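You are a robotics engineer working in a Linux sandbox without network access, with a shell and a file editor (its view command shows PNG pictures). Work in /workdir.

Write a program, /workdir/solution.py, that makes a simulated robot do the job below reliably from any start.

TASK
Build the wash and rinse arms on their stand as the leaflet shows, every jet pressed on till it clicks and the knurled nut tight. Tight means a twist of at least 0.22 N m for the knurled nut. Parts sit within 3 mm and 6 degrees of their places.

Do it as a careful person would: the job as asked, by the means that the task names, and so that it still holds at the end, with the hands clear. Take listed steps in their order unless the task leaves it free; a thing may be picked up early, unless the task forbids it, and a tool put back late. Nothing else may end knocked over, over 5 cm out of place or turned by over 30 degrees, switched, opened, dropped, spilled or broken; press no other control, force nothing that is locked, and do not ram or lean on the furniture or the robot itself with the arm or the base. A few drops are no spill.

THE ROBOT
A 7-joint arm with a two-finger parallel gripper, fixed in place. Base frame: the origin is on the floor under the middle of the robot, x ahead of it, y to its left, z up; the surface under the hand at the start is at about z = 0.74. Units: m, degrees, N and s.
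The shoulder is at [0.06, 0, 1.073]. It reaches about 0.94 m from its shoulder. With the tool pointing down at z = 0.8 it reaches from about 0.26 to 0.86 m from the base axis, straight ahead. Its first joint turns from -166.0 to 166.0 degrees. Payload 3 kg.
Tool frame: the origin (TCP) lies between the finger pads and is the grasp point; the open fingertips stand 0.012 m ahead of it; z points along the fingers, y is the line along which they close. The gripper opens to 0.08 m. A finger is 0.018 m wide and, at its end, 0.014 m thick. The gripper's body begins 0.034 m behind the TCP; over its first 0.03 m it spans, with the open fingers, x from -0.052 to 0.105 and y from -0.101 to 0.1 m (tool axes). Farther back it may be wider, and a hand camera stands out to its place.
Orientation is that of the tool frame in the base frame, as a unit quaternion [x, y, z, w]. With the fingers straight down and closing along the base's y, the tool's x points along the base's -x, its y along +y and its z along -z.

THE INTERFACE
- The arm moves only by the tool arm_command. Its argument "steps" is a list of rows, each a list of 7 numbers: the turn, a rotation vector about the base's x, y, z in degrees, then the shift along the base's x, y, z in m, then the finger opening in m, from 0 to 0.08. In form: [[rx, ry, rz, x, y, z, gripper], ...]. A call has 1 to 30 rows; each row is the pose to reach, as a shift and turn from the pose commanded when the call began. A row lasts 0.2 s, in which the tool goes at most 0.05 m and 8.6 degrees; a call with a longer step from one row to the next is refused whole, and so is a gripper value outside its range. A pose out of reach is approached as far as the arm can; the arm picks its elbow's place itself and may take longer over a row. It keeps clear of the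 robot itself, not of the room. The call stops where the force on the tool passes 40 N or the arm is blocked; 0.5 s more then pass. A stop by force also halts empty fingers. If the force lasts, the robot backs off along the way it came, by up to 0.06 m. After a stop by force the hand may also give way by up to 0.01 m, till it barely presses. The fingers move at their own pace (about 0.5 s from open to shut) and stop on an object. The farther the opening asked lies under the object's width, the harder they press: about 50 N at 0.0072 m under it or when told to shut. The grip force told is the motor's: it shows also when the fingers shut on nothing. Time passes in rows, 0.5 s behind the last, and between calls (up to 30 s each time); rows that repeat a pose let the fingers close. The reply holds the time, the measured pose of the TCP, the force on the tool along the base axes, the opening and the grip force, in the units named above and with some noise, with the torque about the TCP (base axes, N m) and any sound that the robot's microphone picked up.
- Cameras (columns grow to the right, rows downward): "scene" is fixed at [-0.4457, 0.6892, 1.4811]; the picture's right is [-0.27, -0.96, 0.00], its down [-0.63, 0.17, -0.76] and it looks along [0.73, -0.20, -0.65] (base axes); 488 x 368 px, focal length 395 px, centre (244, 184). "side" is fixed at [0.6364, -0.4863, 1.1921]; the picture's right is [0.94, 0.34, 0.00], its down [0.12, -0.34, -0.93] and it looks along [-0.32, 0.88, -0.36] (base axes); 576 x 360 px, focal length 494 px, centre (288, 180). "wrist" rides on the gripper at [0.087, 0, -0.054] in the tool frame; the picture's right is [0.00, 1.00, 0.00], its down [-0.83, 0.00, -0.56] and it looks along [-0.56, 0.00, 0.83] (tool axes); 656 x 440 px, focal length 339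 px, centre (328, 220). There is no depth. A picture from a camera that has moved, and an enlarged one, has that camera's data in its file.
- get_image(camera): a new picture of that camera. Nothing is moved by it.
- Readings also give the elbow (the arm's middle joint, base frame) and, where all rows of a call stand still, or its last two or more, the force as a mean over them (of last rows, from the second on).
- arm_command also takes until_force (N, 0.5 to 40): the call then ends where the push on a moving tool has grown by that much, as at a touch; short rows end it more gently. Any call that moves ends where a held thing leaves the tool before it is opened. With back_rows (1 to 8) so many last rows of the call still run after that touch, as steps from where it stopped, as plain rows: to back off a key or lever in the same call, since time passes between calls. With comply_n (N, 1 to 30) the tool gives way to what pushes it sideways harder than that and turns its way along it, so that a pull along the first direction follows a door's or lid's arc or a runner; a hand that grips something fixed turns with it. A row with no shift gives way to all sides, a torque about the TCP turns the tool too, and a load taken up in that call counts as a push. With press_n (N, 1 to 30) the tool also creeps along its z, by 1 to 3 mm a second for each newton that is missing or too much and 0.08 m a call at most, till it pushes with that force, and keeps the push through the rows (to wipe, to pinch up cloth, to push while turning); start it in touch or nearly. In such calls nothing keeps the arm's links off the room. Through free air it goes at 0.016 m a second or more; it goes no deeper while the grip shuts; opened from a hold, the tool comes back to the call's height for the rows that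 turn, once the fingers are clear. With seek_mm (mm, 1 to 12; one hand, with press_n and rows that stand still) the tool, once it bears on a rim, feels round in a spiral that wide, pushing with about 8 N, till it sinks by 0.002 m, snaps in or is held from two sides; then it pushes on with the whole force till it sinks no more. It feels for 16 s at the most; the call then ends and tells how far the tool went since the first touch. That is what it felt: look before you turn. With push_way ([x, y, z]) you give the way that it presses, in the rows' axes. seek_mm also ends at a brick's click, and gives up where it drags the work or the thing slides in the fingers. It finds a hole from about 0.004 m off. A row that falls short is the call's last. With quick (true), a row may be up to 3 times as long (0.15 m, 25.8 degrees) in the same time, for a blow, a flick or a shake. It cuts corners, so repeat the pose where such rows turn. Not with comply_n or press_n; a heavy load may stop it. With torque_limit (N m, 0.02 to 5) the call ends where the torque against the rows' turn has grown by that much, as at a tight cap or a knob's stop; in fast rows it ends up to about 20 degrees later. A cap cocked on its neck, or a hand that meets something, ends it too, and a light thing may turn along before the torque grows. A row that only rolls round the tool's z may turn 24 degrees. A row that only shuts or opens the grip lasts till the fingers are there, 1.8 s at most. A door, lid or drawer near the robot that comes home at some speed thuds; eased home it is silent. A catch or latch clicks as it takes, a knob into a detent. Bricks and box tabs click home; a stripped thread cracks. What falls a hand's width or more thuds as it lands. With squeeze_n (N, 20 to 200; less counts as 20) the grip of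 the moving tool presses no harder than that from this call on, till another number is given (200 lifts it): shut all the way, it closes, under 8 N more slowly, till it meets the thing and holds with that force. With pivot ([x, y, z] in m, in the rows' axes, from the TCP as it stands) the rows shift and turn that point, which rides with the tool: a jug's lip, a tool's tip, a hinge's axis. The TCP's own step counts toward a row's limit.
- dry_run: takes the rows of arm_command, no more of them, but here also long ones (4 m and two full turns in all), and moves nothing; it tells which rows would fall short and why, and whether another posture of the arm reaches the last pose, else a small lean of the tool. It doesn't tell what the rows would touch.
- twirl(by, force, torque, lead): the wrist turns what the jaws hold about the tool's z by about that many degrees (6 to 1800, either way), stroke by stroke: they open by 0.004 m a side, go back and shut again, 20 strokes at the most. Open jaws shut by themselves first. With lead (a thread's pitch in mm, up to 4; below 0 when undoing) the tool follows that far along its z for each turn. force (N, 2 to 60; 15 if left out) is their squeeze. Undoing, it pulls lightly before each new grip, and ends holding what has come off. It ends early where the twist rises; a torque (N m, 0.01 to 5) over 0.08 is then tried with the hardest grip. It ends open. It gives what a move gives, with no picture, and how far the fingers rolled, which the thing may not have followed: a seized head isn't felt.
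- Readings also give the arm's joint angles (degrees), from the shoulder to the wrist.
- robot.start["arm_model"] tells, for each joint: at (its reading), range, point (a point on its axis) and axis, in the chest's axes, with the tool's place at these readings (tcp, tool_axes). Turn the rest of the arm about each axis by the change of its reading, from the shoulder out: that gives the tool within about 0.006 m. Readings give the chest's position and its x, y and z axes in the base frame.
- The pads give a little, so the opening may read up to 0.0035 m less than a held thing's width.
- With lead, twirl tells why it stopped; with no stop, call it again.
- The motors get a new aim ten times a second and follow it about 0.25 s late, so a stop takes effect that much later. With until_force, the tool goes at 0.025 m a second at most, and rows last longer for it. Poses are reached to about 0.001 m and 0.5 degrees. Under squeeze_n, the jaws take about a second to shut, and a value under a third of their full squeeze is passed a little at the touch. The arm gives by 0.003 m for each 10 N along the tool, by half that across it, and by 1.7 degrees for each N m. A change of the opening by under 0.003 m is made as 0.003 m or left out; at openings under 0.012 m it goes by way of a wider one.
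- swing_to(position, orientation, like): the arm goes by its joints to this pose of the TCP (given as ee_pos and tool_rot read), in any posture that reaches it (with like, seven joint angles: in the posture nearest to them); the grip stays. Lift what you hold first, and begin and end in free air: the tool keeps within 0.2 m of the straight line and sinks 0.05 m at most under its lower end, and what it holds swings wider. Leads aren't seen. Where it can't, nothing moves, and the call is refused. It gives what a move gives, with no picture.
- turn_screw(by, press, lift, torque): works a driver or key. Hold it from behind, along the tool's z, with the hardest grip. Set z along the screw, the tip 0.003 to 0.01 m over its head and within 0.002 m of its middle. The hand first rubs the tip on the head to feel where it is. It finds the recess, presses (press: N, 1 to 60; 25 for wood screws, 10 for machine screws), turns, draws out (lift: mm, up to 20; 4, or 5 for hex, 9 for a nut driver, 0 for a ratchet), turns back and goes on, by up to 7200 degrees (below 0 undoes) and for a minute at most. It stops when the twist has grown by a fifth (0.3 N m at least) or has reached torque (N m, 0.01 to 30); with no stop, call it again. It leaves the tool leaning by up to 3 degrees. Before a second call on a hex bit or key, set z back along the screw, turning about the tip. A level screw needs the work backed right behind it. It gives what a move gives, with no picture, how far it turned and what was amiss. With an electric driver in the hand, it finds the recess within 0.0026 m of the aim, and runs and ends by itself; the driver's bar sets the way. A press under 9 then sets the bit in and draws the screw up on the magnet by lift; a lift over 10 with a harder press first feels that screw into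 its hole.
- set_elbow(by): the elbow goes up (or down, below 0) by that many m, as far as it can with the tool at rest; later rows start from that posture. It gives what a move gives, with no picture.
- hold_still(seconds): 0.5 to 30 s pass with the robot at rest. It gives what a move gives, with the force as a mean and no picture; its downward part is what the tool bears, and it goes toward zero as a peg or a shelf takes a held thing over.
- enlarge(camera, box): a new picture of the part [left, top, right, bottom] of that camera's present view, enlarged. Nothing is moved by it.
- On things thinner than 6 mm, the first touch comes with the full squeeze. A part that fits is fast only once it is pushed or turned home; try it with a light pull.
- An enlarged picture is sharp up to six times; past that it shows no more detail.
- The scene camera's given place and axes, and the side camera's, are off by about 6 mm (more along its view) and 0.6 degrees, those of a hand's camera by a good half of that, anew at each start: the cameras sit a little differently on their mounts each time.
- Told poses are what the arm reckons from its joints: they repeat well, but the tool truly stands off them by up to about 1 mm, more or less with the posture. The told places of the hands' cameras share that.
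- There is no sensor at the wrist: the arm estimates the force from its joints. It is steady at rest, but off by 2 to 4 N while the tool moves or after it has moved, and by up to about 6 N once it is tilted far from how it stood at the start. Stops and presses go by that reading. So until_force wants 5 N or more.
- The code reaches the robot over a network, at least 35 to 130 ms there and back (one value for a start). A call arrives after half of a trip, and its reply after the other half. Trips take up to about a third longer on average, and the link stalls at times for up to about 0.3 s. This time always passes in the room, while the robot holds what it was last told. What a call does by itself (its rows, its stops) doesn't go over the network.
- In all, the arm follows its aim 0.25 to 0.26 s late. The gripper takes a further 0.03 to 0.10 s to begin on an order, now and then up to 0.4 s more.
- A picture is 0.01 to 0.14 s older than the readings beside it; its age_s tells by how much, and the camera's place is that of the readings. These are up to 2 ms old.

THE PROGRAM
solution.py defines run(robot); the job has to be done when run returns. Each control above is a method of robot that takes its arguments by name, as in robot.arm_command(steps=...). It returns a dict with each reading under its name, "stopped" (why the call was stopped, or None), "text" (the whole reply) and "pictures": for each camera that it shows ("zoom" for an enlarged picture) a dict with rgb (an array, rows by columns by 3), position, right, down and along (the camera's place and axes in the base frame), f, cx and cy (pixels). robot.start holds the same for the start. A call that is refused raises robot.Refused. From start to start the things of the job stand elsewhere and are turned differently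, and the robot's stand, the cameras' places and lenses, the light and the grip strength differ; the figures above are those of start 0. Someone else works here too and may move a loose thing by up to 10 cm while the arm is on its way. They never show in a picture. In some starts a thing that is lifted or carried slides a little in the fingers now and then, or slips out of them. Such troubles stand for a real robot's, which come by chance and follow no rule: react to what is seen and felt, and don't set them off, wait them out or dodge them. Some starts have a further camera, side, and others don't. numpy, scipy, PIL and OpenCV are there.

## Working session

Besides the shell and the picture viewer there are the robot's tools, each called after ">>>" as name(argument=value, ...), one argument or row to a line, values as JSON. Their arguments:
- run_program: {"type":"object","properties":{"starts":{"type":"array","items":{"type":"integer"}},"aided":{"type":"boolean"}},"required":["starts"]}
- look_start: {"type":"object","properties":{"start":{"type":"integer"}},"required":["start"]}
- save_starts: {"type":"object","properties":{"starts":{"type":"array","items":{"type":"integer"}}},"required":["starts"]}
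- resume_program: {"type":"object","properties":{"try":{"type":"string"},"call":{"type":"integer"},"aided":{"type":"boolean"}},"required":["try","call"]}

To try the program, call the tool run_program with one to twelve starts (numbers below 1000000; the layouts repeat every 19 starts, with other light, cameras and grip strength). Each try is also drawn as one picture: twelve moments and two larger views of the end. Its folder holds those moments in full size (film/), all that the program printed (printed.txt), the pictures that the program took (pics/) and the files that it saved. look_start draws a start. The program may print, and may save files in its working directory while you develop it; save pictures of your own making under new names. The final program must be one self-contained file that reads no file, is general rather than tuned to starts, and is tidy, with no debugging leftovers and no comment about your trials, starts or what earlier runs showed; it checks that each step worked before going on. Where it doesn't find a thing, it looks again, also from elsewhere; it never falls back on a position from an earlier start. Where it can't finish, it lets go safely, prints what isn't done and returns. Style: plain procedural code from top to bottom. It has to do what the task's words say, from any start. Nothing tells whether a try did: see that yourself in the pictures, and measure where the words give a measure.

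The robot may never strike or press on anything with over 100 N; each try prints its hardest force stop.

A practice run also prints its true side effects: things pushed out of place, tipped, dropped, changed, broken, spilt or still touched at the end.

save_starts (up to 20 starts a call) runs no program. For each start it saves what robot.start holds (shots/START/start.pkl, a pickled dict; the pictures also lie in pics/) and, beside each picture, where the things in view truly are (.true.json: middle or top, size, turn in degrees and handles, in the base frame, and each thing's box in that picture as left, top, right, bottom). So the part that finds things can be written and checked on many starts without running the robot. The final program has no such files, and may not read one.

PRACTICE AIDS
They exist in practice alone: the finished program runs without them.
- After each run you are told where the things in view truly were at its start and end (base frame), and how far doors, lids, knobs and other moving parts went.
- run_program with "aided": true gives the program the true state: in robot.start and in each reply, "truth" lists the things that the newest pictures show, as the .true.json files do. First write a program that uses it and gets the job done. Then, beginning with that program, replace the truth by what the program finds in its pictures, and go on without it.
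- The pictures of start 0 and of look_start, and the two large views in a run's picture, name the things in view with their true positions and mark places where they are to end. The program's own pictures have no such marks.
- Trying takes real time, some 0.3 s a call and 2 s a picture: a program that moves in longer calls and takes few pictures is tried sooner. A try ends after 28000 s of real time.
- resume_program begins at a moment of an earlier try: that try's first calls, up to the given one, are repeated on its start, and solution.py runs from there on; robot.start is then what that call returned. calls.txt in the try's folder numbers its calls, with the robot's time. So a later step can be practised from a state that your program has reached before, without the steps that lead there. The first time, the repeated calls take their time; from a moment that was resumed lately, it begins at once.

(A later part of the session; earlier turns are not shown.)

```bash
cd /workdir && cat src/e_scene.py src/f_parts.py
```

```text
# ---------------------------------------------------------------- finding the stand

def colours(view):
    """The smoothed red, green and blue of a view."""
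    return np.moveaxis(softened(view)[0] + 4, 2, 0)


def steel_blue(view):
    red, green, blue = colours(view)
    return (blue > 1.45 * red) & (green > 1.15 * red) & (blue > 1.1 * green) & (blue < 2 * green)


def spot_stand(job, views):
    """Likely poses of the stand, from the blue crosses in the views, with a score each."""
    area = make_area(shift(z=job.table), (-500, 1000), (-950, 950), 5)
    points = grid(np.arange(-170, 171, 5), np.arange(-145, 146, 5), [0])[:, :2]
    outside = np.minimum((abs(points) - (144, 25)).max(1), (abs(points) - (25, 120)).max(1))
    weight = (outside < 0) / np.sum(outside < 0) - 0.7 * (outside > 10) / np.sum(outside > 10)
    found = []
    for view in views:
        layer = np.nan_to_num(flatten(view, steel_blue(view), area, 12))
        found += sweep(area, [layer], points, lambda yaw: [weight], range(0, 180, 4))
    return sorted(found, key=lambda entry: -entry[0])


def facing(stand, direction):
    """Of the stand's two like poses, the one whose y axis is nearer to that direction."""
    return stand if abs(wrap(heading(stand[:3, 1]) - direction)) < 90 else stand @ spin("z", 180)


def viewpoint(job, target, distance, swing, tilt):
    """The tool pose that has the camera look at a target, from the robot's side turned by swing."""
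    tool = pointing((0, 0, 0), bearing(job, target) + 180 + swing, tilt)
    return frame(target - carry(tool @ job.mount, (0, 0, distance))) @ tool


def sighting(view, found, jitter):
    """A fit in the camera's frame, with weights that allow for the jitter of the tool's pose."""
    lever = np.eye(6)
    lever[:3, 3:] = np.radians(np.cross(np.eye(3), (found.pose - view.tool)[:3, 3])).T
    spread = inv(found.firmness) + lever @ np.diag(np.repeat(jitter, 3) ** 2) @ lever.T
    return view.tool, inv(view.pose) @ found.pose, np.linalg.cholesky(inv(spread)).T


def find_pads(views):
    """The tool's pose as the pads show it."""
    tool, marks = views[0].tool, finger_marks(views[0].width)
    fits = [fit(marks, tool @ shift(z=z), views, (1.5, 1, 0.6), (1, 1, 2, 0.01, 0.01, 0.01), tool[:3, :3])
            for z in np.arange(-9, 9.1, 1.5)]
    return max(fits, key=lambda found: found.score)


def calibrate(job, stand_looks, finger_looks):
    """Finds how the wrist camera really sits, and the stand's pose, from looks at stand and fingers."""
    views, told_mount = sum(stand_looks + finger_looks, []), job.told_mount

    def told_misses(x):
        tools = [nudge(view.told, x[:6]) @ inv(nudge(told_mount, x[6:])) for view in views]
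        return np.concatenate([difference(tool, view.read) * [1, 1, 1, 5, 5, 5]
                               for tool, view in zip(tools, views)] + [0.02 * x])

    def mount_misses(x):
        mount, stand = nudge(job.told_mount, x[:6]), nudge(job.stand, np.r_[x[6:9], 0, 0, x[9]])
        misses = [weights @ difference(tool @ mount @ seen, stand) for tool, seen, weights in stands]
        misses += [difference(tool @ mount @ seen, tool)[:3] / 0.2 for tool, seen in pads]
        return np.concatenate(misses + [x[:6] / [5, 5, 5, 0.4, 0.4, 0.4], [(stand[2, 3] - TABLE) / 3]])

    x = least_squares(told_misses, np.zeros(12)).x
    job.told_error, job.told_mount = x[:6], nudge(told_mount, x[6:])
    for reaches in ((12, 8, 5, 3, 1.5, 1), (2, 1, 0.7), (1, 0.7, 0.5)):
        stands, pads = [], []
        for view in views:
            place_view(job, view)
        for group in stand_looks:
            found = fit(STAND, job.stand, group, reaches, (10, 10, 10, 2, 2, 3))
            if found.score > 0.4:
                stands.append(sighting(group[0], found, (0.2, 0.04)))
        if len(stands) < 3:
            raise Setback("the stand isn't seen clearly")
        for group in finger_looks if reaches[0] < 3 else ():
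            found = find_pads(group)
            if found.score > 0.6:
                pads.append((group[0].tool, inv(group[0].pose) @ found.pose))
        x = least_squares(mount_misses, np.zeros(10), loss="soft_l1").x
        job.mount, job.stand = nudge(job.told_mount, x[:6]), nudge(job.stand, np.r_[x[6:9], 0, 0, x[9]])
    job.table = job.stand[2, 3]


def fit_stand(job, views, guess, reaches, slack):
    others = [(part.model, guess @ part.pose) for part in job.built]
    return fit(STAND, at_height(guess, job.table), views, reaches, slack, others=others)


def search_stand(job):
    """Looks from high up, where the fixed cameras suggest and then all round, till the stand shows."""
    cameras = [camera for camera in job.robot.start["pictures"] if camera != "wrist"]
    views = [make_view(job.robot.get_image(camera=camera)["pictures"][camera]) for camera in cameras]
    targets = [pose[:3, 3] for _, pose in spot_stand(job, views + look(job))]
    targets += [carry(spin("z", angle), (600, 0, job.table)) for angle in range(90, -91, -30)]
    for target in targets:
        tool = viewpoint(job, target, 480, 0, 8)
        joints = solve_arm(job, tool)
        if joints is None:
            continue
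        move(job, at_height(job.aim, max(job.aim[2, 3], job.table + 280)), 45)
        job.reading = job.robot.swing_to(position=(tool[:3, 3] / 1000).tolist(), like=joints.tolist(),
                                         orientation=Rotation.from_matrix(tool[:3, :3]).as_quat().tolist())
        job.aim = tool
        views = look(job)
        _, guess = spot_stand(job, views)[0]
        behind = bearing(job, guess[:3, 3]) if job.stand is None else heading(job.stand[:3, 1])
        found = fit_stand(job, views, facing(guess, behind), (16, 10, 6, 3, 2), (15, 15, 10, 0.001, 0.001, 5))
        if found.score > 0.45:
            job.stand = found.pose
            return views
    raise Setback("the stand isn't in sight")


def start_up(job):
    """Finds the stand, and calibrates the wrist camera on it and on the fingers."""
    stand_looks, finger_looks = [search_stand(job)], []
    for distance, swing, tilt in ((270, 120, -10), (250, 55, 15), (270, -10, -15), (250, -70, 15)):
        stand_looks.append(go_look(job, carry(job.stand, (0, 0, 45)), distance, swing, tilt, 150))
    for width in (25, 60):
        set_opening(job, width)
        finger_looks.append(look(job, job.aim[:3, 3], width + 15))
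    calibrate(job, [group for group in stand_looks if group], finger_looks)
    job.home = job.stand


def track_stand(job, views):
    """Brings the stand's pose up to date. Tells whether it is still about where it was."""
    found = fit_stand(job, views, job.stand, (5, 3, 1.5, 1, 0.7), (3, 3, 0.4, 0.001, 0.001, 1))
    if found.score > 0.4:
        job.stand = found.pose
    return found.score > 0.4


def find_stand(job):
    """Looks whether the stand is in its place, and finds it anew if it isn't."""
    for swing in (0, 50, -50):
        if track_stand(job, go_look(job, carry(job.stand, (0, 0, 45)), 280, swing, 0, 200)):
            return
        search_stand(job)
    raise Setback("the stand isn't seen clearly")

# ---------------------------------------------------------------- finding the parts

def placed(model, pose):
    return [carry(pose, solid) for solid in model.solids]


def built(job):
    """The stand and the parts on it, each with its pose."""
    return [(STAND, job.stand)] + [(part.model, job.stand @ part.pose) for part in job.built]


def obstacles(job, without=None):
    things = built(job) + job.furniture
    things += [(part.model, part.pose) for part in job.loose if part is not without and part.exact]
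    solids = []
    for model, pose in things:
        solids += [thinned(solid) for solid in placed(model, pose)]
    for part in job.loose:
        if part is not without and not part.exact:
            reach = part.model.radius + 4
            solids.append(carry(part.pose, lathe([(reach, 0), (reach, part.model.half + 3)], corners=10)))
    return solids


def surface(job, points):
    """The height of the table, mat, pedestal or stand's foot under each point."""
    height = np.full(np.shape(points)[:-1], job.table)
    for model, pose in job.furniture[1:] + [(STAND, job.stand)]:
        for solid in model.solids[:2]:
            over = (abs(carry(inv(pose), points)[..., :2]) < solid.max(0)[:2]).all(-1)
            height = np.maximum(height, over * carry(pose, solid)[:, 2].max())
    return height


def go_look(job, target, distance, swing, tilt, size=None):
    """Looks at a target from as near to the wanted viewpoint as the hand can get."""
    room, hand = make_room(job, obstacles(job)), hand_points(job.opening)
    changes = grid((0, 40, 80, 130), (0, -20, 20, -40, 40), (0, -15, 15, -30))
    for farther, aside, tipped in changes[np.argsort(norm(changes / (2, 1, 1), axis=1), kind="stable")]:
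        tool = viewpoint(job, target, distance + farther, swing + aside, tilt + tipped)
        eye = (tool @ job.mount)[:3, 3]
        sight = np.c_[np.linspace(target + 45 * unit(eye - target), eye, 12), np.full(12, 5)]
        if (clearance(room, np.eye(4), sight) > 0 and clearance(room, tool, hand) > 15
                and reachable(job, room, tool) is not None and travel(job, tool)):
            return look(job, None if size is None else target, size)
    return []


def hide(views, things):
    for view in views:
        for model, pose in things:
            view.blind |= cover(view, placed(model, pose), 1)


def find_furniture(job, views, area):
    """The leaflet, by its lower edge, and the two mats."""
    behind = make_area(job.home, (-500, 500), (100, 420), 2.5)
    _, pose = spot_rim(views, grid((-210, 210), [0], [5.5]), behind, np.arange(-45, 45), 1)[0]
    leaflet = fit(LEAFLET, pose, views, (20, 12, 6, 4, 2.5, 1.5), (20, 5, 0.01, 0.001, 0.001, 2), pose[:3, :3])
    job.furniture = [(LEAFLET, leaflet.pose)] + [thing for thing in job.furniture if thing[0] is PEDESTAL]
    hide(views, job.furniture[:1] + built(job))
    for _, pose in spot_rim(views, MAT.solids[0][[1, 3, 7, 5]], area, np.arange(0, 180, 2), 2):
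        job.furniture.append((MAT, fit(MAT, pose, views, (6, 4, 2.5, 1.5), (5, 5, 0.01, 0.001, 0.001, 2)).pose))


def find_arm(model, views, area):
    middle, sketch = shift(z=8 + model.half), shape(model.solids, [(model.rim, 1)], floor=0)
    spots = spot_rim(views, carry(middle, model.rim), area, np.arange(0, 180, 2), 5)
    fits = [fit(sketch, pose @ middle, views, (6, 4, 2.5, 1.5), (8, 5, 4, 3, 4, 2), pose[:3, :3])
            for _, pose in spots]
    return max(fits, key=lambda found: found.score)


def tones(image):
    """Brightness, red less green and blue less green, as logarithms."""
    return np.log(image + 15.0) @ [[1 / 3, 1, 0], [1 / 3, -1, -1], [1 / 3, 0, 1]]


def table_maps(views, area, height):
    """Maps of the colour, of how it stands out from its surroundings, and of the edges."""
    backgrounds = []
    for view in views:
        span = 52 * view.f * -view.pose[2, 2] / (view.pose[2, 3] - area.corner[2, 3])
        backgrounds.append(cv2.medianBlur(view.rgb, 2 * int(span / 2) + 1))
    images = [softened(view)[0] for view in views]
    contrast = [np.log((image + 15) / (background + 15.0)) for image, background in zip(images, backgrounds)]
    return Record(area=area, height=height, tone=mosaic(views, map(tones, images), area, height),
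                  odd=np.minimum(norm(mosaic(views, contrast, area, height), axis=2) / 0.8, 1),
                  edges=edge_maps(views, area, height))


def spot_round(job, model, maps, count):
    """The places that are most like a round part in colour and outline, with a score each."""
    tint, spread = model.tint
    likeness = maps.odd * np.exp(-0.5 * (((maps.tone - job.table_tone - tint) / spread) ** 2).sum(2))
    radius = round(model.radius / maps.area.cell)
    steps = np.arange(-3 * radius, 3 * radius + 1) * maps.area.cell / model.radius
    offsets = steps + 1j * steps[:, None]
    disc, around = abs(offsets) < 1, abs(abs(offsets) - 2.35) < 0.65
    rim = (abs(abs(offsets) - 1.15) < 0.35) * np.exp(2j * np.angle(offsets))
    roundness = cv2.filter2D(maps.edges[0], -1, rim.real) + cv2.filter2D(maps.edges[1], -1, rim.imag)
    score = (cv2.filter2D(likeness, -1, disc / disc.sum()) * np.maximum(roundness, 0) / abs(rim).sum()
             * np.exp(-3 * cv2.filter2D(maps.odd, -1, around / around.sum())))
    return [(score[row, column], carry(maps.area.corner, (column * maps.area.cell, row * maps.area.cell, 0)))
            for column, row in peaks(score, 4 * radius - 1, count)]


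def list_parts(job, views):
    """Works out what lies where from views of the whole table."""
    area = make_area(job.home, (-600, 600), (-340, 420), 2.5)
    find_furniture(job, views, area)
    wanted = [model for model, _, _ in STEPS[len(job.built):]]
    job.loose = []
    for model in (LONG_ARM, SHORT_ARM):
        if model in wanted:
            found = find_arm(model, views, area)
            job.loose.append(Record(model=model, pose=found.pose, exact=True, score=found.score))
            hide(views, [(model, found.pose)])
    maps = table_maps(views, make_area(job.home, (-600, 600), (-340, 420), 2), 14)
    job.table_tone = np.median(maps.tone[maps.tone[..., 0] > 0], axis=0)
    for model in (RED_JET, BLUE_JET, NUT, BLACK_JET, WASHER, BUSH):
        spots = spot_round(job, model, maps, 10) if model in wanted else []
        spots = [(score, point) for score, point in spots if score > 0.012
                 and all(norm((part.pose[:3, 3] - point)[:2]) > 15 for part in job.loose)
                 and all(kind is not model or norm((place - point)[:2]) > 15 for kind, place in job.barren)]
        for score, point in spots[:wanted.count(model)]:
            point[2] = surface(job, point) + model.half + 8 * (model is WASHER)
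            job.loose.append(Record(model=model, pose=frame(point), exact=False, score=score))


def survey(job):
    """Looks over the whole table, from other sides each time."""
    job.surveys += 1
    swings, views = np.array((-45, 0, 45)) + (-15, 0, 20)[job.surveys % 3], []
    for k, x in enumerate((-330, 0, 330)):
        for swing in swings[::(-1) ** k]:
            views += go_look(job, carry(job.home, (x, 10, 0)), 430, swing, 8)
    list_parts(job, views)


def upright(model, pose):
    """The like pose of a turned part that has its y axis level and, if both ends are alike, z up."""
    if model.family == "arm":
        return pose
    if model.family == "collar" and lean(pose) > 90:
        pose = pose @ spin("x", 180)
    return frame(pose[:3, 3]) @ spin("z", heading(pose[:3, 2])) @ spin("y", lean(pose))


def first_guesses(job, part, looks, thorough):
    """Poses from which to start matching a part."""
    model, centre = part.model, part.pose[:3, 3]
    if model.family == "arm":
        return [part.pose] + [level(part.pose) @ shift(x) @ spin("x", roll) @ spin("y", pitch)
                              for x in (-5, 5) for roll in (-15, 0, 15) for pitch in (-2, 2)]
    area, spots = make_area(shift(*centre[:2], job.table), (-75, 75), (-75, 75), 1.5), [(0, centre)]
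    for height in model.half + np.array((0, 4, 8, 16)):
        maps = table_maps([group[0] for group in looks], area, height)
        spots += [(score, point + (0, 0, height)) for score, point in spot_round(job, model, maps, 4)
                  if norm((point - centre)[:2]) < 22]
    points = [max(spots, key=lambda spot: spot[0])[1]]
    points += [np.r_[points[0][:2], surface(job, points[0]) + model.half], centre]
    if thorough:
        points += list(np.r_[centre[:2], job.table + model.half] + grid((-8, 0, 8), (-8, 0, 8), (0, 8)))
    points = [point for k, point in enumerate(points) if all(norm(point - other) > 3 for other in points[:k])]
    return [frame(point) @ spin("z", yaw) @ spin("y", rest) for point in points for rest in model.rests
            for yaw in range(0, 360, 36 if 30 < rest < 180 else 90 if rest % 180 else 360)]


def match_part(job, part, looks, thorough):
    """The best match for a part in close views, and how far it leads a match that lies otherwise."""
    model, arm = part.model, part.model.family == "arm"
    views = sum(looks, []) if arm else [group[1] for group in looks]
    mats = [thing for thing in job.furniture if thing[0] is MAT]
    fits = [fit(model, guess, views, (5, 3.5, 2.2), (5, 5, 5, 15, 15, 15))
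            for guess in first_guesses(job, part, looks, thorough)]
    fits = [fit(model, found.pose, views, (2, 1.5, 1, 0.7), (2, 2, 2, 10, 10, 10), others=mats)
            for found in sorted(fits, key=lambda found: -found.score)[:8]]
    for found in fits:
        found.pose = upright(model, found.pose)
        points = part_points(model, found.pose)[:, :3]
        gap = np.min(points[:, 2] - surface(job, points))
        found.score -= 0.03 * np.clip(abs(gap) - 1.5, 0, 4) * (model is not WASHER)
    best = max(fits, key=lambda found: found.score)
    rivals = [found.score for found in fits if found.pose[:3, 2] @ best.pose[:3, 2] < 0.94
              and (model.family != "collar" or found.pose[:3, 2] @ best.pose[:3, 2] > -0.94)]
    return best, best.score - max(rivals, default=0)


def examine(job, part):
    """Finds a loose part's exact pose from close by."""
    distance, size = (260, 170) if part.model.family == "arm" else (180, 70)
    looks, found = [], None
    for swing, tilt in ((-50, -10), (50, 5), (130, 0), (-130, 0), (0, 20)):
        group = go_look(job, part.pose[:3, 3], distance, swing + 7 * (job.surveys % 3), tilt, size)
        looks += [group] * bool(group)
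        if group and len(looks) > 1:
            found, lead = match_part(job, part, looks, False)
            if found.score < 0.5:
                found, lead = match_part(job, part, looks, True)
            if found.score > 0.4 and lead > 0.08 or found.score < 0.2 and len(looks) > 2:
                break
    if not found or found.score < 0.3:
        job.barren.append((part.model, part.pose[:3, 3]))
        raise Setback(f"no {part.model.name} lies where one was seen")
    part.pose, part.exact = found.pose, True
```

```bash
cd /workdir && cat src/g_handling.py src/h_assembly.py src/y_main.py dev/z_log.py
```

```text
# ---------------------------------------------------------------- taking and setting down

def work_left(model, tilt):
    """What it costs to leave a part at this lean: little if it then falls upright."""
    tilt = abs(wrap(tilt))
    if model.family == "collar":
        tilt = min(tilt, 180 - tilt)
    return tilt if tilt < 31 else 120 + abs(tilt - 90)


def grips(model):
    """Ways to close on a part: the frame between the fingers, the width, the line that they press
    on, and the cost of the grip."""
    width, middle = 2 * model.radius, shift(z=np.mean(model.flank))
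    flank = grid([0], [0], np.linspace(min(model.flank), max(model.flank), 21))
    if model.family == "arm":
        sides = [spin("z", yaw) @ shift(-model.hub - 16) for yaw in (0, 180)]
    else:
        sides = [middle @ spin("z", yaw) for yaw in range(0, 360, 15)]
    ways = [(side @ spin("y", -tilt), width, carry(side @ inv(middle), flank),
             abs(tilt) if abs(tilt) <= SLANT else 100 + work_left(model, tilt - np.clip(tilt, -27, 44)))
            for side in sides for tilt in range(-180, 180, 5)]
    if 90 in getattr(model, "rests", ()):
        ways += [(spin("x", end) @ spin("y", tilt), 2 * model.half, grid(np.linspace(-3, 3, 21), [0], [0]), 350)
                 for end in (90, -90) for tilt in range(0, 360, 10)]
    return ways


def near_room(job, point, without=None):
    """The obstacles that a hand at that point could meet."""
    return make_room(job, [solid for solid in obstacles(job, without) if norm(
        np.maximum(abs(solid.mean(0) - point) - np.ptp(solid, axis=0) / 2, 0)[:2]) < 300])


def holds(part, room, tool, width, line_pressed):
    """Ways to shift and open the hand at a grip so that it's clear and holds, each with a cost."""
    ahead = unit(np.cross(tool[:3, 1], (0, 0, -1)))
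    up, found = np.cross(tool[:3, 1], ahead), []
    for aside in (0, -2.5, 2.5, -5, 5):
        start = frame(aside * ahead) @ tool @ shift(z=-part.model.depth)
        for gap, extra in ((16, 0), (10, 6), (6, 20)):
            points = np.vstack([hand_points(width + gap), hand_points(width)])
            lift = lift_needed(room, start, points, up)
            pose = frame(lift * up) @ start
            pressed = carry(inv(pose) @ part.pose, line_pressed)
            outside = norm(np.maximum(abs(pressed[:, ::2] - (0, 2.5)) - (7.5, 8), 0), axis=1)
            overlap = np.mean(np.interp(outside, (0, 1.5, 3.2), (1, 0.4, 0.12), right=0)) * norm(pressed[-1] - pressed[0])
            if overlap > 0.6:
                found.append((30 / overlap + 1.5 * abs(aside) + lift + extra, pose, width + gap))
            if lift == 0 or lift > 30:
                break
    return sorted(found, key=lambda hold: hold[0])


def plan_grasp(job, part, straight):
    """The best grasp of a part. Straight asks for one along its axis, where there is a choice."""
    room, options, best = near_room(job, part.pose[:3, 3], part), [], Record(cost=np.inf)
    liked = attitude(job.aim)[0] + 50 * part.tries
    for grip, width, line_pressed, work in grips(part.model):
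        tool = part.pose @ grip @ spin("x", 180)
        if tool[2, 2] < -0.55 and abs(tool[2, 1]) < 0.42:
            yaw, tilt, roll = attitude(tool)
            cost = work * (1 + 2 * straight) + abs(roll) / 2 + abs(tilt) / 10 + abs(wrap(yaw - liked)) / 40
            options += [(cost, work, tool, width, line_pressed)] * bool(tilt > -36)
    for cost, work, tool, width, line_pressed in sorted(options, key=lambda option: option[0]):
        if cost + 6 > best.cost:
            break
        if reachable(job, room, raised(tool @ shift(z=-10), 5)) is None:
            continue
        for extra, pose, opening in holds(part, room, tool, width, line_pressed)[:4]:
            if cost + extra < best.cost and reachable(job, room, pose) is not None and route(job, raised(pose, 35)):
                best = Record(cost=cost + extra, tool=pose, opening=opening, width=width, ready=work < 100)
    if best.cost == np.inf:
        raise Setback(f"the fingers can't get at the {part.model.name}")
    return best


def steer(job, goal):
    """The aim that brings the tool to a pose, given how far it stands off its aim now."""
    return frame(np.clip((job.aim - tool_pose(job))[:3, 3], -1.5, 1.5)) @ goal


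def pick(job, part, grasp):
    """Grasps a part, after a last look at it, and lifts it."""
    model = part.model
    set_opening(job, grasp.opening)
    if not travel(job, raised(grasp.tool, 35)):
        raise Setback(f"there is no free way to the {model.name}")
    views = look(job, part.pose[:3, 3], 130 if model.family == "arm" else 60)
    found = fit(model, part.pose, views[1:], (2.5, 1.5, 1, 0.7), (1.5, 1.5, 0.2, 0.5, 0.5, 0.5),
                others=[thing for thing in job.furniture if thing[0] is MAT])
    if found.score < 0.25:
        raise Setback(f"the {model.name} has been moved")
    tool = frame((found.pose - part.pose)[:3, 3] * (1, 1, 0)) @ grasp.tool
    move(job, steer(job, raised(tool, 22)))
    if touch(job, steer(job, tool), 10, 4) and tool_pose(job)[2, 3] > tool[2, 3] + 2:
        raise Setback(f"the fingers met something beside the {model.name}")
    set_opening(job, grasp.width - 11)
    width, pose = 1000 * job.reading["width"], inv(tool_pose(job)) @ found.pose
    if not -4 < width - grasp.width < 2.5:
        set_opening(job, grasp.opening)
        raise Setback(f"the fingers missed the {model.name}")
    job.loose.remove(part)
    if model is WASHER and part.pose[2, 3] > surface(job, part.pose[:3, 3]) + 7:
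        job.furniture.append((PEDESTAL, level(part.pose)))
    job.held = Record(model=model, pose=shift(y=-pose[1, 3]) @ pose, width=width, tries=part.tries)
    move(job, raised(job.aim, 30), 10)


def check_grip(job, views):
    """Measures how the part really sits in the fingers, and masks it in the views."""
    held, tool = job.held, views[0].tool
    expected, axes = tool @ held.pose, tool[:3, :3]
    found = fit(held.model, expected, views[1:], (1.5, 1, 0.7, 0.5), (1, 0.4, 0.3, 0.7, 2, 1), axes)
    slid = [fit(held.model, nudge(expected, np.r_[axes @ (x, 0, z), tilt * axes[:, 1]]), views[1:],
                (3, 2, 1.2, 0.7, 0.5), (3, 0.4, 3, 0.7, 8, 1), axes)
            for x, z, tilt in grid((-3, 3), (-2, 2, 6), (-15, 0, 15))]
    found = max([found] + [other for other in slid if other.score > found.score + 0.06],
                key=lambda other: other.score)
    held.pose = inv(tool) @ found.pose
    hide(views, [(held.model, found.pose)])
    return found.score > 0.25


def look_at_grip(job):
    return look(job, (job.aim @ job.held.pose)[:3, 3], 2.6 * getattr(job.held.model, "hub", 13 + job.held.model.radius / 2))


def free_spots(job, model):
    """Places on the mats that are clear of other things and well within reach, the nearest first."""
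    spots = np.vstack([carry(pose, grid(np.arange(-60, 61, 20), np.arange(-130, 131, 20), [8]))
                       for kind, pose in job.furniture if kind is MAT])
    taken = np.vstack([part_points(part.model, part.pose)[:, :2] for part in job.loose]
                      + [[pose[:2, 3] for kind, pose in job.furniture if kind is PEDESTAL] + [(0, 0)]])
    crowding = np.maximum(45 + model.radius - norm(spots[:, None, :2] - taken, axis=2).min(1), 0)
    stretch = np.maximum(abs(norm((spots - carry(job.arm.chest, job.arm.points[0]))[:, :2], axis=1) - 550) - 120, 0)
    return spots[np.argsort(norm((spots - job.aim[:3, 3])[:, :2], axis=1) + 20 * crowding + 6 * stretch)]


def plan_set_down(job):
    """The tool pose that leaves the held part on a mat, as near to upright as can be."""
    held, options = job.held, []
    part, hand = part_points(held.model, held.pose), hand_points(held.width + 10)
    for tilt in np.arange(-35, 56, 1.0):
        tool = pointing((0, 0, 0), 0, tilt)
        lowest = min(carry(tool, part[:, :3])[:, 2].min(), np.min(carry(tool, hand[:, :3])[:, 2] - hand[:, 3]))
        drop = carry(tool, part[:, :3])[:, 2].min() - lowest
        cost = work_left(held.model, lean(tool @ held.pose)) + 8 * drop + abs(tilt) / 10
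        options.append((cost, shift(*-(tool @ held.pose)[:2, 3], 0.4 - lowest) @ tool))
    stance = min(options, key=lambda option: option[0])[1]
    turns = sorted(range(-180, 180, 20), key=abs)
    for spot in free_spots(job, held.model)[:60]:
        room = near_room(job, spot)
        for tool in (frame(spot) @ spin("z", attitude(job.aim)[0] + angle) @ stance for angle in turns):
            if (clearance(room, raised(tool, 4), np.vstack([hand, part])) > 3
                    and all(reachable(job, room, raised(tool, z)) is not None for z in (0, 30))
                    and route(job, raised(tool, 12))):
                return tool
    raise Setback(f"there is no room to set the {held.model.name} down")


def release(job, gap=10):
    """Opens the fingers off the held part, and returns the part as it then lies."""
    held, job.held = job.held, None
    set_opening(job, held.width + gap)
    return Record(model=held.model, pose=tool_pose(job) @ held.pose, exact=False, tries=held.tries + 1)


def set_down(job):
    check_grip(job, look_at_grip(job))
    tool = plan_set_down(job)
    travel(job, raised(tool, 12))
    touch(job, steer(job, tool), 7)
    part = release(job)
    part.pose = part.pose if part.model.family == "arm" else frame(part.pose[:3, 3])
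    job.loose.append(part)
    move(job, raised(job.aim, 30), 10)
    return part


def fetch(job, model, straight):
    """Gets a part of this kind into the fingers, standing it up first if need be."""
    parts = [part for part in job.loose if part.model is model]
    if not parts:
        raise Setback(f"no {model.name} is in sight")
    parts.sort(key=lambda part: norm((part.pose - job.stand)[:3, 3]))
    part = parts[job.setbacks % len(parts)]
    part.tries = job.setbacks
    for _ in range(6):
        examine(job, part)
        grasp = plan_grasp(job, part, straight)
        pick(job, part, grasp)
        if grasp.ready:
            return
        part = set_down(job)
    raise Setback(f"the {model.name} won't stand up")


# ---------------------------------------------------------------- building

def seat(job, step):
    """Where a step's part belongs, and how far above that it first meets its nipple or the spindle."""
    model, carrier, place = step
    if carrier is None:
        return job.stand @ place, SPINDLE_TOP + model.half - place[2, 3]
    return job.stand @ next(part.pose for part in job.built if part.model is carrier) @ place, 8


def sight_seat(job, step, views):
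    """Brings the stand's pose, and that of the arm that carries a step's part, up to date."""
    if not track_stand(job, views):
        return False
    for arm in [part for part in job.built if part.model is step[1]]:
        others = [(part.model, job.stand @ part.pose) for part in job.built if part is not arm]
        found = fit(arm.model, job.stand @ arm.pose, views, (3, 2, 1.2, 0.7, 0.5),
                    (0.5, 0.5, 0.2, 0.2, 0.05, 1), (job.stand @ arm.pose)[:3, :3], others + [(STAND, job.stand)])
        if found.score < 0.25:
            return False
        arm.pose = inv(job.stand) @ found.pose
    return True


def lowest_release(job, step, tool):
    """The tool pose, at or above this one, at which the hand is clear of the spindle and the stack."""
    model, carrier, _ = step
    if model.family in ("arm", "jet"):
        return tool
    tips = carry(tool, grid((-9, 9), [0], [12]))[:, 2].min()
    bottom = seat(job, step)[0][2, 3] - model.half
    return raised(tool, max(0, bottom + 1 - tips, job.table + SPINDLE_TOP - 29 - tool[2, 3]))


def plan_mount(job, step):
    """The turn of the held part about its axis at which the hand can best bring it to its place."""
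    model, carrier, place = step
    held, (target, entry), room = job.held, seat(job, step), near_room(job, job.stand[:3, 3])
    liked = heading((target - job.stand)[:3, 3]) if carrier else bearing(job, target[:3, 3]) + 180
    tools = {yaw: target @ spin("z", yaw) @ inv(held.pose)
             for yaw in range(0, 360, 180 if model.family == "arm" else 5)}
    for yaw, tool in sorted(tools.items(), key=lambda item: abs(wrap(attitude(item[1])[0] - liked))):
        low = lowest_release(job, step, tool)
        if (clearance(room, raised(low, 3), hand_points(held.width + 8)) > 0
                and all(reachable(job, room, raised(tool, z)) is not None for z in (0, entry + 30))):
            return yaw
    return None


def thread_on(job, step, tool, entry):
    """Feels the held part's bore onto its peg. The tool pose is the one with the part in its place."""
    needed = 1.3 if step[0] is NUT else 4.5
    for offset in OFFSETS:
        aim = frame(level(tool)[:3, :2] @ offset) @ tool
        move(job, steer(job, raised(aim, entry + 3)), 8)
        touch(job, steer(job, raised(aim, entry - needed - 1)))
        if tool_pose(job)[2, 3] < aim[2, 3] + entry - needed:
            return aim
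        move(job, raised(job.aim, 3))
    raise Setback(f"the {step[0].name} doesn't go on")


def mount(job, step):
    """Carries the held part to its place, measures both, puts it on and lets go."""
    model = step[0]
    for attempt in range(4):
        yaw, (target, entry) = plan_mount(job, step), seat(job, step)
        if yaw is None or not travel(job, raised(target @ spin("z", yaw) @ inv(job.held.pose), entry + 30)):
            raise Setback(f"the {model.name} can't be put on as it is held")
        before, views = job.held.pose, look_at_grip(job)
        if not check_grip(job, views):
            raise Setback(f"the {model.name} sits oddly in the fingers")
        views = [views[0], look(job, raised(target, entry - model.half)[:3, 3], 70)[1]]
        hide(views, [(model, views[0].tool @ job.held.pose)])
        if not sight_seat(job, step, views):
            find_stand(job)
        elif norm(difference(job.held.pose, before)[3:]) < 4:
            break
    else:
        raise Setback(f"the place for the {model.name} isn't seen clearly")
    target, entry = seat(job, step)
    tool = target @ spin("z", yaw) @ inv(job.held.pose)
    job.sounds = ""
    tool = thread_on(job, step, tool, entry)
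    if model.family == "jet":
        touch(job, raised(tool, -7), 16, 1)
    elif model is not NUT:
        touch(job, steer(job, raised(lowest_release(job, step, tool), 0.5)), 10, 4)
    release(job, 8)
    move(job, raised(job.aim, 25), 10)


def press_jet(job, step):
    """Presses a jet home with the shut fingertips, unless it has clicked already."""
    target, _ = seat(job, step)
    tip = pointing(carry(target, (0, 0, step[0].half + 12)), attitude(job.aim)[0])
    for force in (22, 28, 34):
        if "snap" in job.sounds or "click" in job.sounds:
            break
        move(job, raised(tip, 15))
        set_opening(job, 0)
        move(job, raised(tip, 4))
        touch(job, raised(tip, -force / 2), force, 1)
        move(job, raised(tip, 15))
    return "snap" in job.sounds or "click" in job.sounds


def find_seated(job, step):
    """Looks at a step's place. Returns the part's pose, there or higher up its peg, or None."""
    model, (target, entry) = step[0], seat(job, step)
    arm, looks = model.family == "arm", []
    for swing in (-35, 45, 130):
        group = go_look(job, target[:3, 3], 260 if arm else 180, swing, 10, 170 if arm else 80)
        if not track_stand(job, group):
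            continue
        looks += group if arm else group[1:]
        target = seat(job, step)[0]
        fits = [fit(model, raised(target, z), looks, (2.5, 1.5, 1, 0.7), (0.5, 0.5, 2, 1.5, 1.5, 1), others=built(job))
                for z in np.arange(0, entry + 2, 3)]
        found = max(fits, key=lambda found: found.score)
        if found.score > 0.33 and (len(looks) > 2 or not arm):
            return found.pose
    return None


def tighten_nut(job, step):
    """Runs the nut down its thread till it is seated and takes the torque."""
    tight, target = False, seat(job, step)[0]
    for _ in range(9):
        pose = find_seated(job, step)
        if pose is None:
            return
        height = pose[2, 3] - target[2, 3]
        if tight and height < 1.5:
            job.tight = True
            return
        set_opening(job, 2 * NUT.radius + 12)
        tool = pointing(carry(seat(job, step)[0], (0, 0, height + np.mean(NUT.flank) + NUT.depth)),
                        bearing(job, target[:3, 3]) + 180)
        if not travel(job, raised(tool, 25)) or touch(job, steer(job, tool), 12, 4):
            raise Setback("the fingers can't get at the nut")
        job.reading = job.robot.twirl(by=1080, force=15, torque=TORQUE, lead=1.5)
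        job.aim, job.opening = tool_pose(job), min(1000 * job.reading["width"], 80)
        tight = "torque asked for" in (job.reading["stopped"] or "")
        move(job, raised(job.aim, 25), 10)


def build_step(job, step):
    """Fetches a step's part, puts it on and checks that it sits in its place."""
    model, carrier, place = step
    pose = find_seated(job, step) if job.setbacks else None
    if pose is None:
        fetch(job, model, job.setbacks > 0)
        mount(job, step)
    if model.family == "jet" and not press_jet(job, step):
        raise Setback(f"the {model.name} doesn't click")
    if model is NUT:
        tighten_nut(job, step)
    pose, target = find_seated(job, step), seat(job, step)[0]
    if pose is None:
        raise Setback(f"the {model.name} isn't in its place")
    error = difference(pose, target)
    if abs(error[2]) > 2 or norm(error[3:]) > 4 or model is NUT and not job.tight:
        raise Setback(f"the {model.name} doesn't sit right")
    job.built.append(Record(model=model, pose=inv(job.stand) @ pose))


def regroup(job):
    """After a setback: backs off, frees the hand and takes stock of the table anew."""
    clear = at_height(job.aim, max(job.aim[2, 3], job.table + 140))
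    if touch(job, clear, 15, 5) and job.held:
        release(job)
    move(job, clear)
    if job.held:
        set_down(job)
    set_opening(job, 50)
    find_stand(job)
    survey(job)


# ---------------------------------------------------------------- the job

def begin(robot):
    """The record of all that is known about the robot and the table."""
    model, start = robot.start["arm_model"], robot.start
    axes = Rotation.from_matrix(np.transpose(model["tool_axes"])).as_matrix()
    arm = Record(at=np.array(model["at"]), range=np.array(model["range"]), points=1000 * np.array(model["point"]),
                 axes=unit(np.array(model["axis"])), chest=frame(1000 * np.array(start["chest position"])),
                 tool=frame(1000 * np.array(model["tcp"]), axes))
    job = Record(robot=robot, arm=arm, reading=start, opening=80.0, held=None, sounds="",
                 table=TABLE, told_error=np.zeros(6), stand=None, home=None, furniture=[], loose=[], barren=[],
                 built=[], tight=False, surveys=0, setbacks=0)
    job.aim = tool_pose(job)
    job.mount = job.told_mount = inv(job.aim) @ make_view(start["pictures"]["wrist"]).told
    return job


def run(robot):
    job = begin(robot)
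    while len(job.built) < len(STEPS) and job.setbacks < 8:
        try:
            if job.home is None:
                start_up(job)
                survey(job)
            elif job.setbacks:
                regroup(job)
            build_step(job, STEPS[len(job.built)])
            job.setbacks, job.barren = 0, []
        except (Setback, robot.Refused) as trouble:
            print(f"Step {len(job.built) + 1}: {trouble}")
            job.setbacks += 1
    try:
        move(job, at_height(job.aim, max(job.aim[2, 3], job.table + 200)))
    except (Setback, robot.Refused) as trouble:
        print(trouble)
    left = [model.name for model, _, _ in STEPS[len(job.built):]]
    print("Not done: " + ", ".join(left) if left else "All parts are on, and the nut is tight.")


import pickle as _pickle, time as _time, traceback as _tb
_L = open('log.txt', 'w'); _J = []; _N = [0, 0]
np.set_printoptions(suppress=True, precision=1, linewidth=200)
def _log(*a):
    print('%3d %5.0f' % (_N[0], _J[0].reading['time_s'] if _J else 0), *a, file=_L, flush=True)
def _wrap(name, after=None, before=None):
    f = globals()[name]
    def g(*a, **k):
        c = before(*a, **k) if before else None
        r = f(*a, **k)
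        if after: after(r, c, *a, **k)
        return r
    globals()[name] = g
def _rel(p): return (inv(_J[0].stand) @ p)[:3, 3]
def _pic(tag, views, items):
    ims = []
    for v in views:
        im = v.rgb[:, :, ::-1].copy()
        for k, (m, p) in enumerate(items):
            b, v.blind = v.blind, np.zeros_like(v.blind)
            P, _ = outline(m, p, v, 5); v.blind = b
            for u in project(v, P): cv2.circle(im, (int(u[0]*8-4), int(u[1]*8-4)), 5, [(0,255,255),(255,0,255),(0,255,0)][k%3], -1, cv2.LINE_AA, 3)
        ims.append(im)
    _N[1] += 1
    if ims: cv2.imwrite('d%03d_%s.jpg' % (_N[1], tag.replace(' ', '_')), np.hstack(ims))
    return 'd%03d' % _N[1]
class _Robot:
    def __init__(s, r): s._r = r; s.start = r.start; s.Refused = r.Refused
    def __getattr__(s, n):
        f = getattr(s._r, n)
        def g(**k):
            _N[0] += 1; r = f(**k)
            if r.get('heard') or r.get('stopped'): _log('   <', n, 'heard=%s' % r.get('heard'), (r.get('stopped') or '')[:70], 'z%.1f' % (1000*r['ee_pos'][2]-_J[0].table), r['wrist_force'], r.get('fingers rolled', ''))
            return r
        return g
_fits = []
_wrap('fit', lambda r, c, m, p, v, *a, **k: (_fits.append((m, p, v, r)), _fits.__delitem__(slice(0, -40))))
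_wrap('begin', lambda r, c, *a: _J.append(r))
_wrap('calibrate', lambda r, c, job, *a: _log('cal', job.stand[:3, 3], '%.1f' % heading(job.stand[:3, 0]), difference(job.mount, job.told_mount)))
_wrap('survey', lambda r, c, job: _log('survey', ' '.join('%s(%.0f,%.0f|%.2f)' % (p.model.name[:3], *_rel(p.pose)[:2], p.score) for p in job.loose)))
_last = {}
def _m(r, c, job, part, looks, th): _last['m'] = (r, looks); _log(' match', part.model.name, len(looks), th, '%.2f+%.2f' % (r[0].score, r[1]), _rel(r[0].pose), 'lean %.0f' % lean(r[0].pose), _pic('match', [g[1] for g in looks[-2:]], [(part.model, r[0].pose)]) if r[0].score < .5 else '')
_wrap('match_part', _m)
_wrap('plan_grasp', lambda r, c, job, part, s: _log(' grasp cost %.0f' % r.cost, attitude(r.tool), (inv(r.tool) @ part.pose)[:3, 3], 'open %.0f' % r.opening, r.ready, 'cpu %.1f' % (_time.process_time() - c)), lambda *a: _time.process_time())
_wrap('pick', lambda r, c, job, part, g: _log(' picked sc %.2f' % _fits[-1][3].score, difference(_fits[-1][3].pose, part.pose), 'w %.1f' % job.held.width))
def _g(r, c, job, views):
    tight = _fits[-19][3].score; best = max(f[3].score for f in _fits[-18:])
    _log(' grip %.2f/%.2f' % (tight, best), difference(job.held.pose, c), _pic('grip', views[1:], [(job.held.model, views[0].tool @ job.held.pose)]))
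_wrap('check_grip', _g, lambda job, v: job.held.pose)
def _s(r, c, job, step, views):
    t = seat(job, step)[0]
    _log(' seat', r, ' '.join('%.2f' % f[3].score for f in _fits[-(2 if step[1] else 1):]), difference(t, c), _pic('seat', views[1:], built(job)))
_wrap('sight_seat', _s, lambda job, step, v: seat(job, step)[0])
_wrap('thread_on', lambda r, c, job, step, tool, e: _log(' threaded at', (inv(level(tool)) @ r)[:2, 3], 'yaw', attitude(tool)))
_wrap('plan_set_down', lambda r, c, job: _log(' set down', _rel(r), attitude(r), 'lean %.0f' % lean(r @ job.held.pose), 'cpu %.1f' % (_time.process_time() - c)), lambda *a: _time.process_time())
_wrap('release', None, lambda job, *a: _log(' release z%.1f' % (tool_pose(job)[2, 3] - job.table), job.reading['wrist_force']))
def _f(r, c, job, step):
    if r is None: _log(' seated None', _pic('none', _fits[-1][2][-2:], [(step[0], seat(job, step)[0])]))
    else:
        sc = [f[3].score for f in _fits if f[3].pose is r][0]
        _log(' seated %.2f' % sc, difference(r, seat(job, step)[0]), _pic('seated', _fits[-1][2][-1:], [(step[0], r)]))
_wrap('find_seated', _f)
_wrap('search_stand', lambda r, c, job: _log('stand found', job.stand[:3, 3], '%.2f' % _fits[-1][3].score))
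_wrap('build_step', None, lambda job, step: _log('STEP', len(job.built) + 1, step[0].name, step[2][:3, 3]))
_init = Setback.__init__
def _sb(s, why): _init(s, why); _log('SETBACK', why)
Setback.__init__ = _sb
_run = run
def run(robot):
    try: _run(_Robot(robot))
    except Exception: _log(_tb.format_exc()); print(_tb.format_exc()[-900:])
    _log('END cpu %.0f' % _time.process_time())
```

```bash
cd /workdir && ls runs/017_start13 | head -80 | tr '\n' ' '; echo; cut -c1-200 runs/017_start13/log.txt | head -120
```

```text
calls.txt d001_grip.jpg d002_seat.jpg d003_seated.jpg d004_seated.jpg d005_seated.jpg d006_seated.jpg d007_seated.jpg d008_seated.jpg d009_seated.jpg d010_grip.jpg d011_seat.jpg d012_seated.jpg d013_grip.jpg d014_seat.jpg d015_seated.jpg d016_grip.jpg d017_seat.jpg d018_seated.jpg d019_grip.jpg d020_seat.jpg d021_seated.jpg d022_grip.jpg d023_none.jpg d024_grip.jpg d025_none.jpg d026_grip.jpg d027_none.jpg d028_grip.jpg d029_none.jpg d030_grip.jpg d031_none.jpg d032_grip.jpg d033_none.jpg d034_grip.jpg d035_none.jpg film film.png log.txt pics printed.txt solution.py 
  6     4 stand found [350.7 401.6 741. ] 0.68
 24    22 cal [354.4 405.4 739.9] -40.1 [-2.9  1.3  1.1 -0.2 -0.3  0.4]
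 42    44 survey lon(-361,69|0.60) sho(358,-80|0.62) red(-296,172|0.21) red(-456,118|0.17) blu(216,-50|0.32) blu(204,-8|0.29) blu(242,-0|0.28) blu(192,44|0.27) nut(184,-92|0.10) bla(-286,-42|0.24) bla
 42    44 STEP 1 washer [ 0.   0.  32.5]
 48    56  match washer 2 False 0.69+0.69 [230.2 143.3  18.7] lean 2 
 48    56  grasp cost 8 [-96.   -0.8   1.4] [-0. -0.  6.] open 52 True cpu 0.2
 56    66  picked sc 0.76 [-0.2 -0.  -0.   0.   0.3  0. ] w 35.0
 59    68  grip 0.77/0.58 [ 0.  -0.2  0.  -0.7  0.9  0.1] d001
 61    68  seat True 0.76 [-0.3 -0.3  0.1 -0.  -0.   0. ] d002
 63    72  threaded at [0. 0.] yaw [-125.1   -0.9    1. ]
 64    74  release z75.3 [0.1, 1.5, 2.0]
 69    79  seated 0.71 [-1.2  0.2  2.1  0.5 -1.4  0. ] d003
 69    79 SETBACK the washer doesn't sit right
 93   106 survey lon(-362,69|0.64) sho(358,-80|0.59) red(-456,118|0.23) red(-296,170|0.21) blu(206,-6|0.31) blu(216,-52|0.30) blu(194,44|0.26) blu(244,2|0.26) nut(184,-92|0.08) bla(-246,-96|0.26) bla(
 93   106 STEP 1 washer [ 0.   0.  32.5]
 96   114  seated 0.71 [-1.2  0.2  2.1  0.4 -1.5  0. ] d004
 99   116  seated 0.71 [-1.2  0.2  2.1  0.5 -1.5 -0. ] d005
 99   116 SETBACK the washer doesn't sit right
123   143 survey lon(-360,69|0.61) sho(359,-80|0.66) red(-296,172|0.24) red(-456,116|0.23) blu(216,-52|0.31) blu(206,-6|0.30) blu(244,2|0.28) blu(194,44|0.25) nut(184,-92|0.09) bla(-212,-2|0.25) bla(-
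123   143 STEP 1 washer [ 0.   0.  32.5]
126   151  seated 0.72 [-1.1  0.3  1.9  0.5 -1.5 -0. ] d006
129   153  seated 0.71 [-1.2  0.3  2.   0.5 -1.5 -0. ] d007
129   153 SETBACK the washer doesn't sit right
153   180 survey lon(-362,69|0.59) sho(358,-80|0.62) red(-456,118|0.21) red(-296,170|0.21) blu(216,-52|0.32) blu(206,-6|0.31) blu(194,44|0.29) blu(242,2|0.27) nut(184,-92|0.09) bla(-212,-2|0.24) bla(-
153   180 STEP 1 washer [ 0.   0.  32.5]
156   188  seated 0.74 [-0.7  0.3  1.7  0.9  0.6  0. ] d008
159   189  seated 0.73 [-0.8  0.3  1.7  1.4  0.3  0.1] d009
159   189 STEP 2 long arm [ 0.  0. 43.]
165   196  match long arm 2 False 0.56+0.56 [-360.5   70.4   16.5] lean 0 
165   196  grasp cost 6 [44.9  0.1  0.4] [39.8  0.   7.5] open 47 True cpu 0.0
173   207  picked sc 0.73 [ 0.2  0.1 -0.   0.  -0.2  0. ] w 31.7
176   211  grip 0.80/0.80 [-0.2 -0.1  0.2 -0.3 -0.1  0. ] d010
178   211  seat True 0.70 [-0.7  0.3  0.3  0.  -0.   0.4] d011
180   215  threaded at [0. 0.] yaw [-39.5  -0.    0.1]
181   218  release z52.1 [0.5, 0.3, -2.0]
190   231  seated 0.46 [-0.   0.7  0.8  1.5 -1.1  0.5] d012
190   231 STEP 3 black jet [47.   0.  17.5]
196   241  match black jet 2 False 0.79+0.24 [-210.2   -2.5   17.6] lean 0 
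196   241  grasp cost 3 [-42.   -0.1  -0.2] [0.  0.  4.5] open 34 True cpu 0.1
204   251  picked sc 0.83 [-0.1 -0.3 -0.1 -0.  -0.1  0. ] w 16.9
207   254  grip 0.78/0.78 [-0.2  0.   0.1 -0.1 -0.  -0. ] d013
209   254  seat True 0.82 0.43 [ 0.1 -0.1 -0.3  0.  -0.  -0.2] d014
211   257  threaded at [ 0. -0.] yaw [-39.6  -0.4   1.8]
212   257    < arm_command heard=snap stopped in row 10: the force on the tool changed by as much as was ask z65.2 [0.1, -1.2, 2.8] 
212   260  release z65.2 [0.1, -1.2, 2.8]
218   268  seated 0.76 [ 0.3  0.2 -0.8 -1.1  1.  -0. ] d015
218   268 STEP 4 black jet [80.   0.  17.5]
224   276  match black jet 2 False 0.84+0.26 [-202.3  101.7   17.2] lean 0 
224   276  grasp cost 3 [-54.9   0.1  -0.3] [0.  0.  4.5] open 34 True cpu 0.1
232   285  picked sc 0.81 [-0.2 -0.  -0.1 -0.1 -0.1 -0. ] w 16.5
235   288  grip 0.74/0.74 [0.1 0.  0.1 0.  0.1 0. ] d016
237   288  seat True 0.74 0.45 [ 0.2 -0.1 -0.7  0.  -0.  -0.1] d017
239   292  threaded at [-0.  0.] yaw [-40.   -0.4   1.8]
240   292    < arm_command heard=None stopped in row 10: the force on the tool changed by as much as was ask z65.8 [-0.6, -1.2, 3.3] 
240   294  release z65.8 [-0.6, -1.2, 3.3]
246   300    < arm_command heard=snap stopped in row 13: the force on the tool changed by as much as was ask z82.0 [-1.8, -0.4, 1.9] 
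251   310  seated 0.80 [ 0.2 -0.1 -0.8 -1.2  1.   0. ] d018
251   310 STEP 5 black jet [113.    0.   17.5]
257   317  match black jet 2 False 0.76+0.24 [-245.5  -95.8   18. ] lean 1 
257   317  grasp cost 3 [-31.4  -0.3  -0.5] [0.  0.  4.4] open 34 True cpu 0.1
265   327  picked sc 0.82 [ 0.4 -0.2 -0.1  0.  -0.2  0. ] w 16.5
268   330  grip 0.73/0.74 [-0.3  0.   0.1  0.2  0.4  0. ] d019
270   330  seat True 0.69 0.49 [ 0.1 -0.  -0.4  0.  -0.   0.1] d020
272   334  threaded at [ 0. -0.] yaw [-39.7  -0.8   1.5]
273   334    < arm_command heard=None stopped in row 8: the force on the tool changed by as much as was aske z66.7 [0.0, -1.1, 1.5] 
273   336  release z66.7 [0.0, -1.1, 1.5]
279   342    < arm_command heard=snap stopped in row 14: the force on the tool changed by as much as was ask z82.2 [-0.4, 1.0, 2.1] 
284   352  seated 0.84 [-0.2  0.1 -0.6 -1.3  1.   0. ] d021
284   352 STEP 6 black jet [-47.    0.   17.5]
290   360  match black jet 2 False 0.77+0.24 [-285.   -42.4   17.9] lean 1 
290   360  grasp cost 3 [-36.4  -0.3  -0.4] [-0.  -0.   4.4] open 34 True cpu 0.1
298   369  picked sc 0.83 [ 0.4 -0.3 -0.1 -0.1 -0.3  0. ] w 16.5
298   369 SETBACK the black jet can't be put on as it is held
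302   375  grip 0.83/0.85 [-0.4  0.1  0.3  0.1  0.1  0. ] d022
302   375  set down [-267.9  -49.5   22.9] [-36.4  -0.   -0. ] lean 0 cpu 0.1
304   379  release z22.6 [-1.6, -0.3, 1.9]
325   409 survey sho(358,-79|0.58) red(-456,118|0.26) red(-296,170|0.25) blu(216,-52|0.32) blu(244,2|0.30) blu(206,-6|0.27) blu(194,44|0.25) nut(184,-92|0.21) bla(-270,-48|0.21) bla(-318,-10|0.17) bla
325   409 STEP 6 black jet [-47.    0.   17.5]
334   423  seated None d023
341   434  match black jet 2 False 0.81+0.24 [-292.7   87.8   17.7] lean 0 
341   434  grasp cost 3 [16.4 -0.4 -0. ] [-0.   0.   4.4] open 34 True cpu 0.2
349   445  picked sc 0.82 [-0.1  0.1 -0.1  0.  -0.2  0. ] w 16.5
349   445 SETBACK the black jet can't be put on as it is held
353   452  grip 0.81/0.81 [-0.3  0.  -0.2  0.1  0.5  0. ] d024
353   452  set down [-296.7   74.2   22.5] [16.4 -1.  -0. ] lean 0 cpu 0.1
355   455  release z22.7 [-0.7, -0.5, 0.1]
378   487 survey sho(358,-80|0.59) red(-458,118|0.25) red(-296,168|0.15) blu(216,-52|0.28) blu(206,-6|0.28) blu(194,44|0.28) blu(244,-0|0.26) nut(186,-92|0.19) bla(-318,-10|0.18) bla(-270,-48|0.18) bl
378   487 STEP 6 black jet [-47.    0.   17.5]
387   501  seated None d025
394   512  match black jet 2 False 0.83+0.24 [-317.3   -8.1   17.5] lean 0 
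394   512  grasp cost 3 [52.  -0.1 -0.1] [-0.   0.   4.4] open 34 True cpu 0.2
402   524  picked sc 0.76 [-0.1  0.1 -0.1  0.2 -0.1  0. ] w 17.2
402   524 SETBACK the black jet can't be put on as it is held
406   530  grip 0.78/0.78 [-0.1  0.   0.2  0.   0.1 -0. ] d026
406   530  set down [-324.4   -3.1   22.4] [52. -0. -0.] lean 0 cpu 0.0
408   534  release z22.0 [-1.2, -1.5, 0.0]
429   565 survey sho(358,-80|0.60) red(-456,116|0.25) red(-296,170|0.20) blu(216,-52|0.29) blu(206,-6|0.29) blu(244,0|0.27) blu(194,44|0.25) nut(186,-92|0.18) bla(-324,-4|0.23) bla(-270,-48|0.22) bla(
429   565 STEP 6 black jet [-47.    0.   17.5]
438   579  seated None d027
445   589  match black jet 2 False 0.73+0.21 [-268.9  -46.9   17.5] lean 1 
445   589  grasp cost 3 [102.4  -0.5  -0.5] [-0.   0.   4.4] open 34 True cpu 0.2
454   603  picked sc 0.77 [-0.2  0.2 -0.1  0.2  0.2 -0. ] w 16.5
454   603 SETBACK the black jet can't be put on as it is held
458   610  grip 0.74/0.74 [ 0.  -0.1  0.   0.1  0.5 -0. ] d028
458   610  set down [-268.2  -48.9   22.6] [102.4  -1.   -0. ] lean 1 cpu 0.1
460   613  release z22.3 [0.7, -1.0, 1.3]
482   647 survey sho(358,-80|0.60) red(-456,118|0.25) red(-296,170|0.23) blu(216,-54|0.31) blu(206,-6|0.30) blu(244,2|0.29) blu(194,44|0.26) nut(184,-92|0.20) bla(-268,-52|0.22) bla(-324,-4|0.17) bla(
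482   647 STEP 6 black jet [-47.    0.   17.5]
491   661  seated None d029
498   672  match black jet 2 False 0.83+0.24 [-297.6   73.7   17.6] lean 0 
498   672  grasp cost 3 [178.   -0.1   0.1] [ 0.  -0.   4.5] open 34 True cpu 5.7
507   693  picked sc 0.83 [ 0.4  0.1 -0.1  0.   0.1 -0. ] w 16.9
507   693 SETBACK the black jet can't be put on as it is held
511   699  grip 0.77/0.77 [ 0.4  0.   0.  -0.   0.1 -0. ] d030
511   699  set down [-296.6   74.3   22.9] [-162.   -0.    0.] lean 0 cpu 1.1
513   704  release z23.1 [1.0, 1.5, 1.6]
535   733 survey sho(358,-80|0.61) red(-456,116|0.23) red(-296,168|0.16) blu(216,-52|0.29) blu(194,44|0.29) blu(208,-6|0.28) blu(244,-0|0.27) nut(186,-92|0.18) bla(-324,-4|0.20) bla(-268,-52|0.19) bla
535   733 STEP 6 black jet [-47.    0.   17.5]
544   747  seated None d031
551   758  match black jet 2 False 0.84+0.25 [-324.4   -3.3   17.5] lean 0 
```

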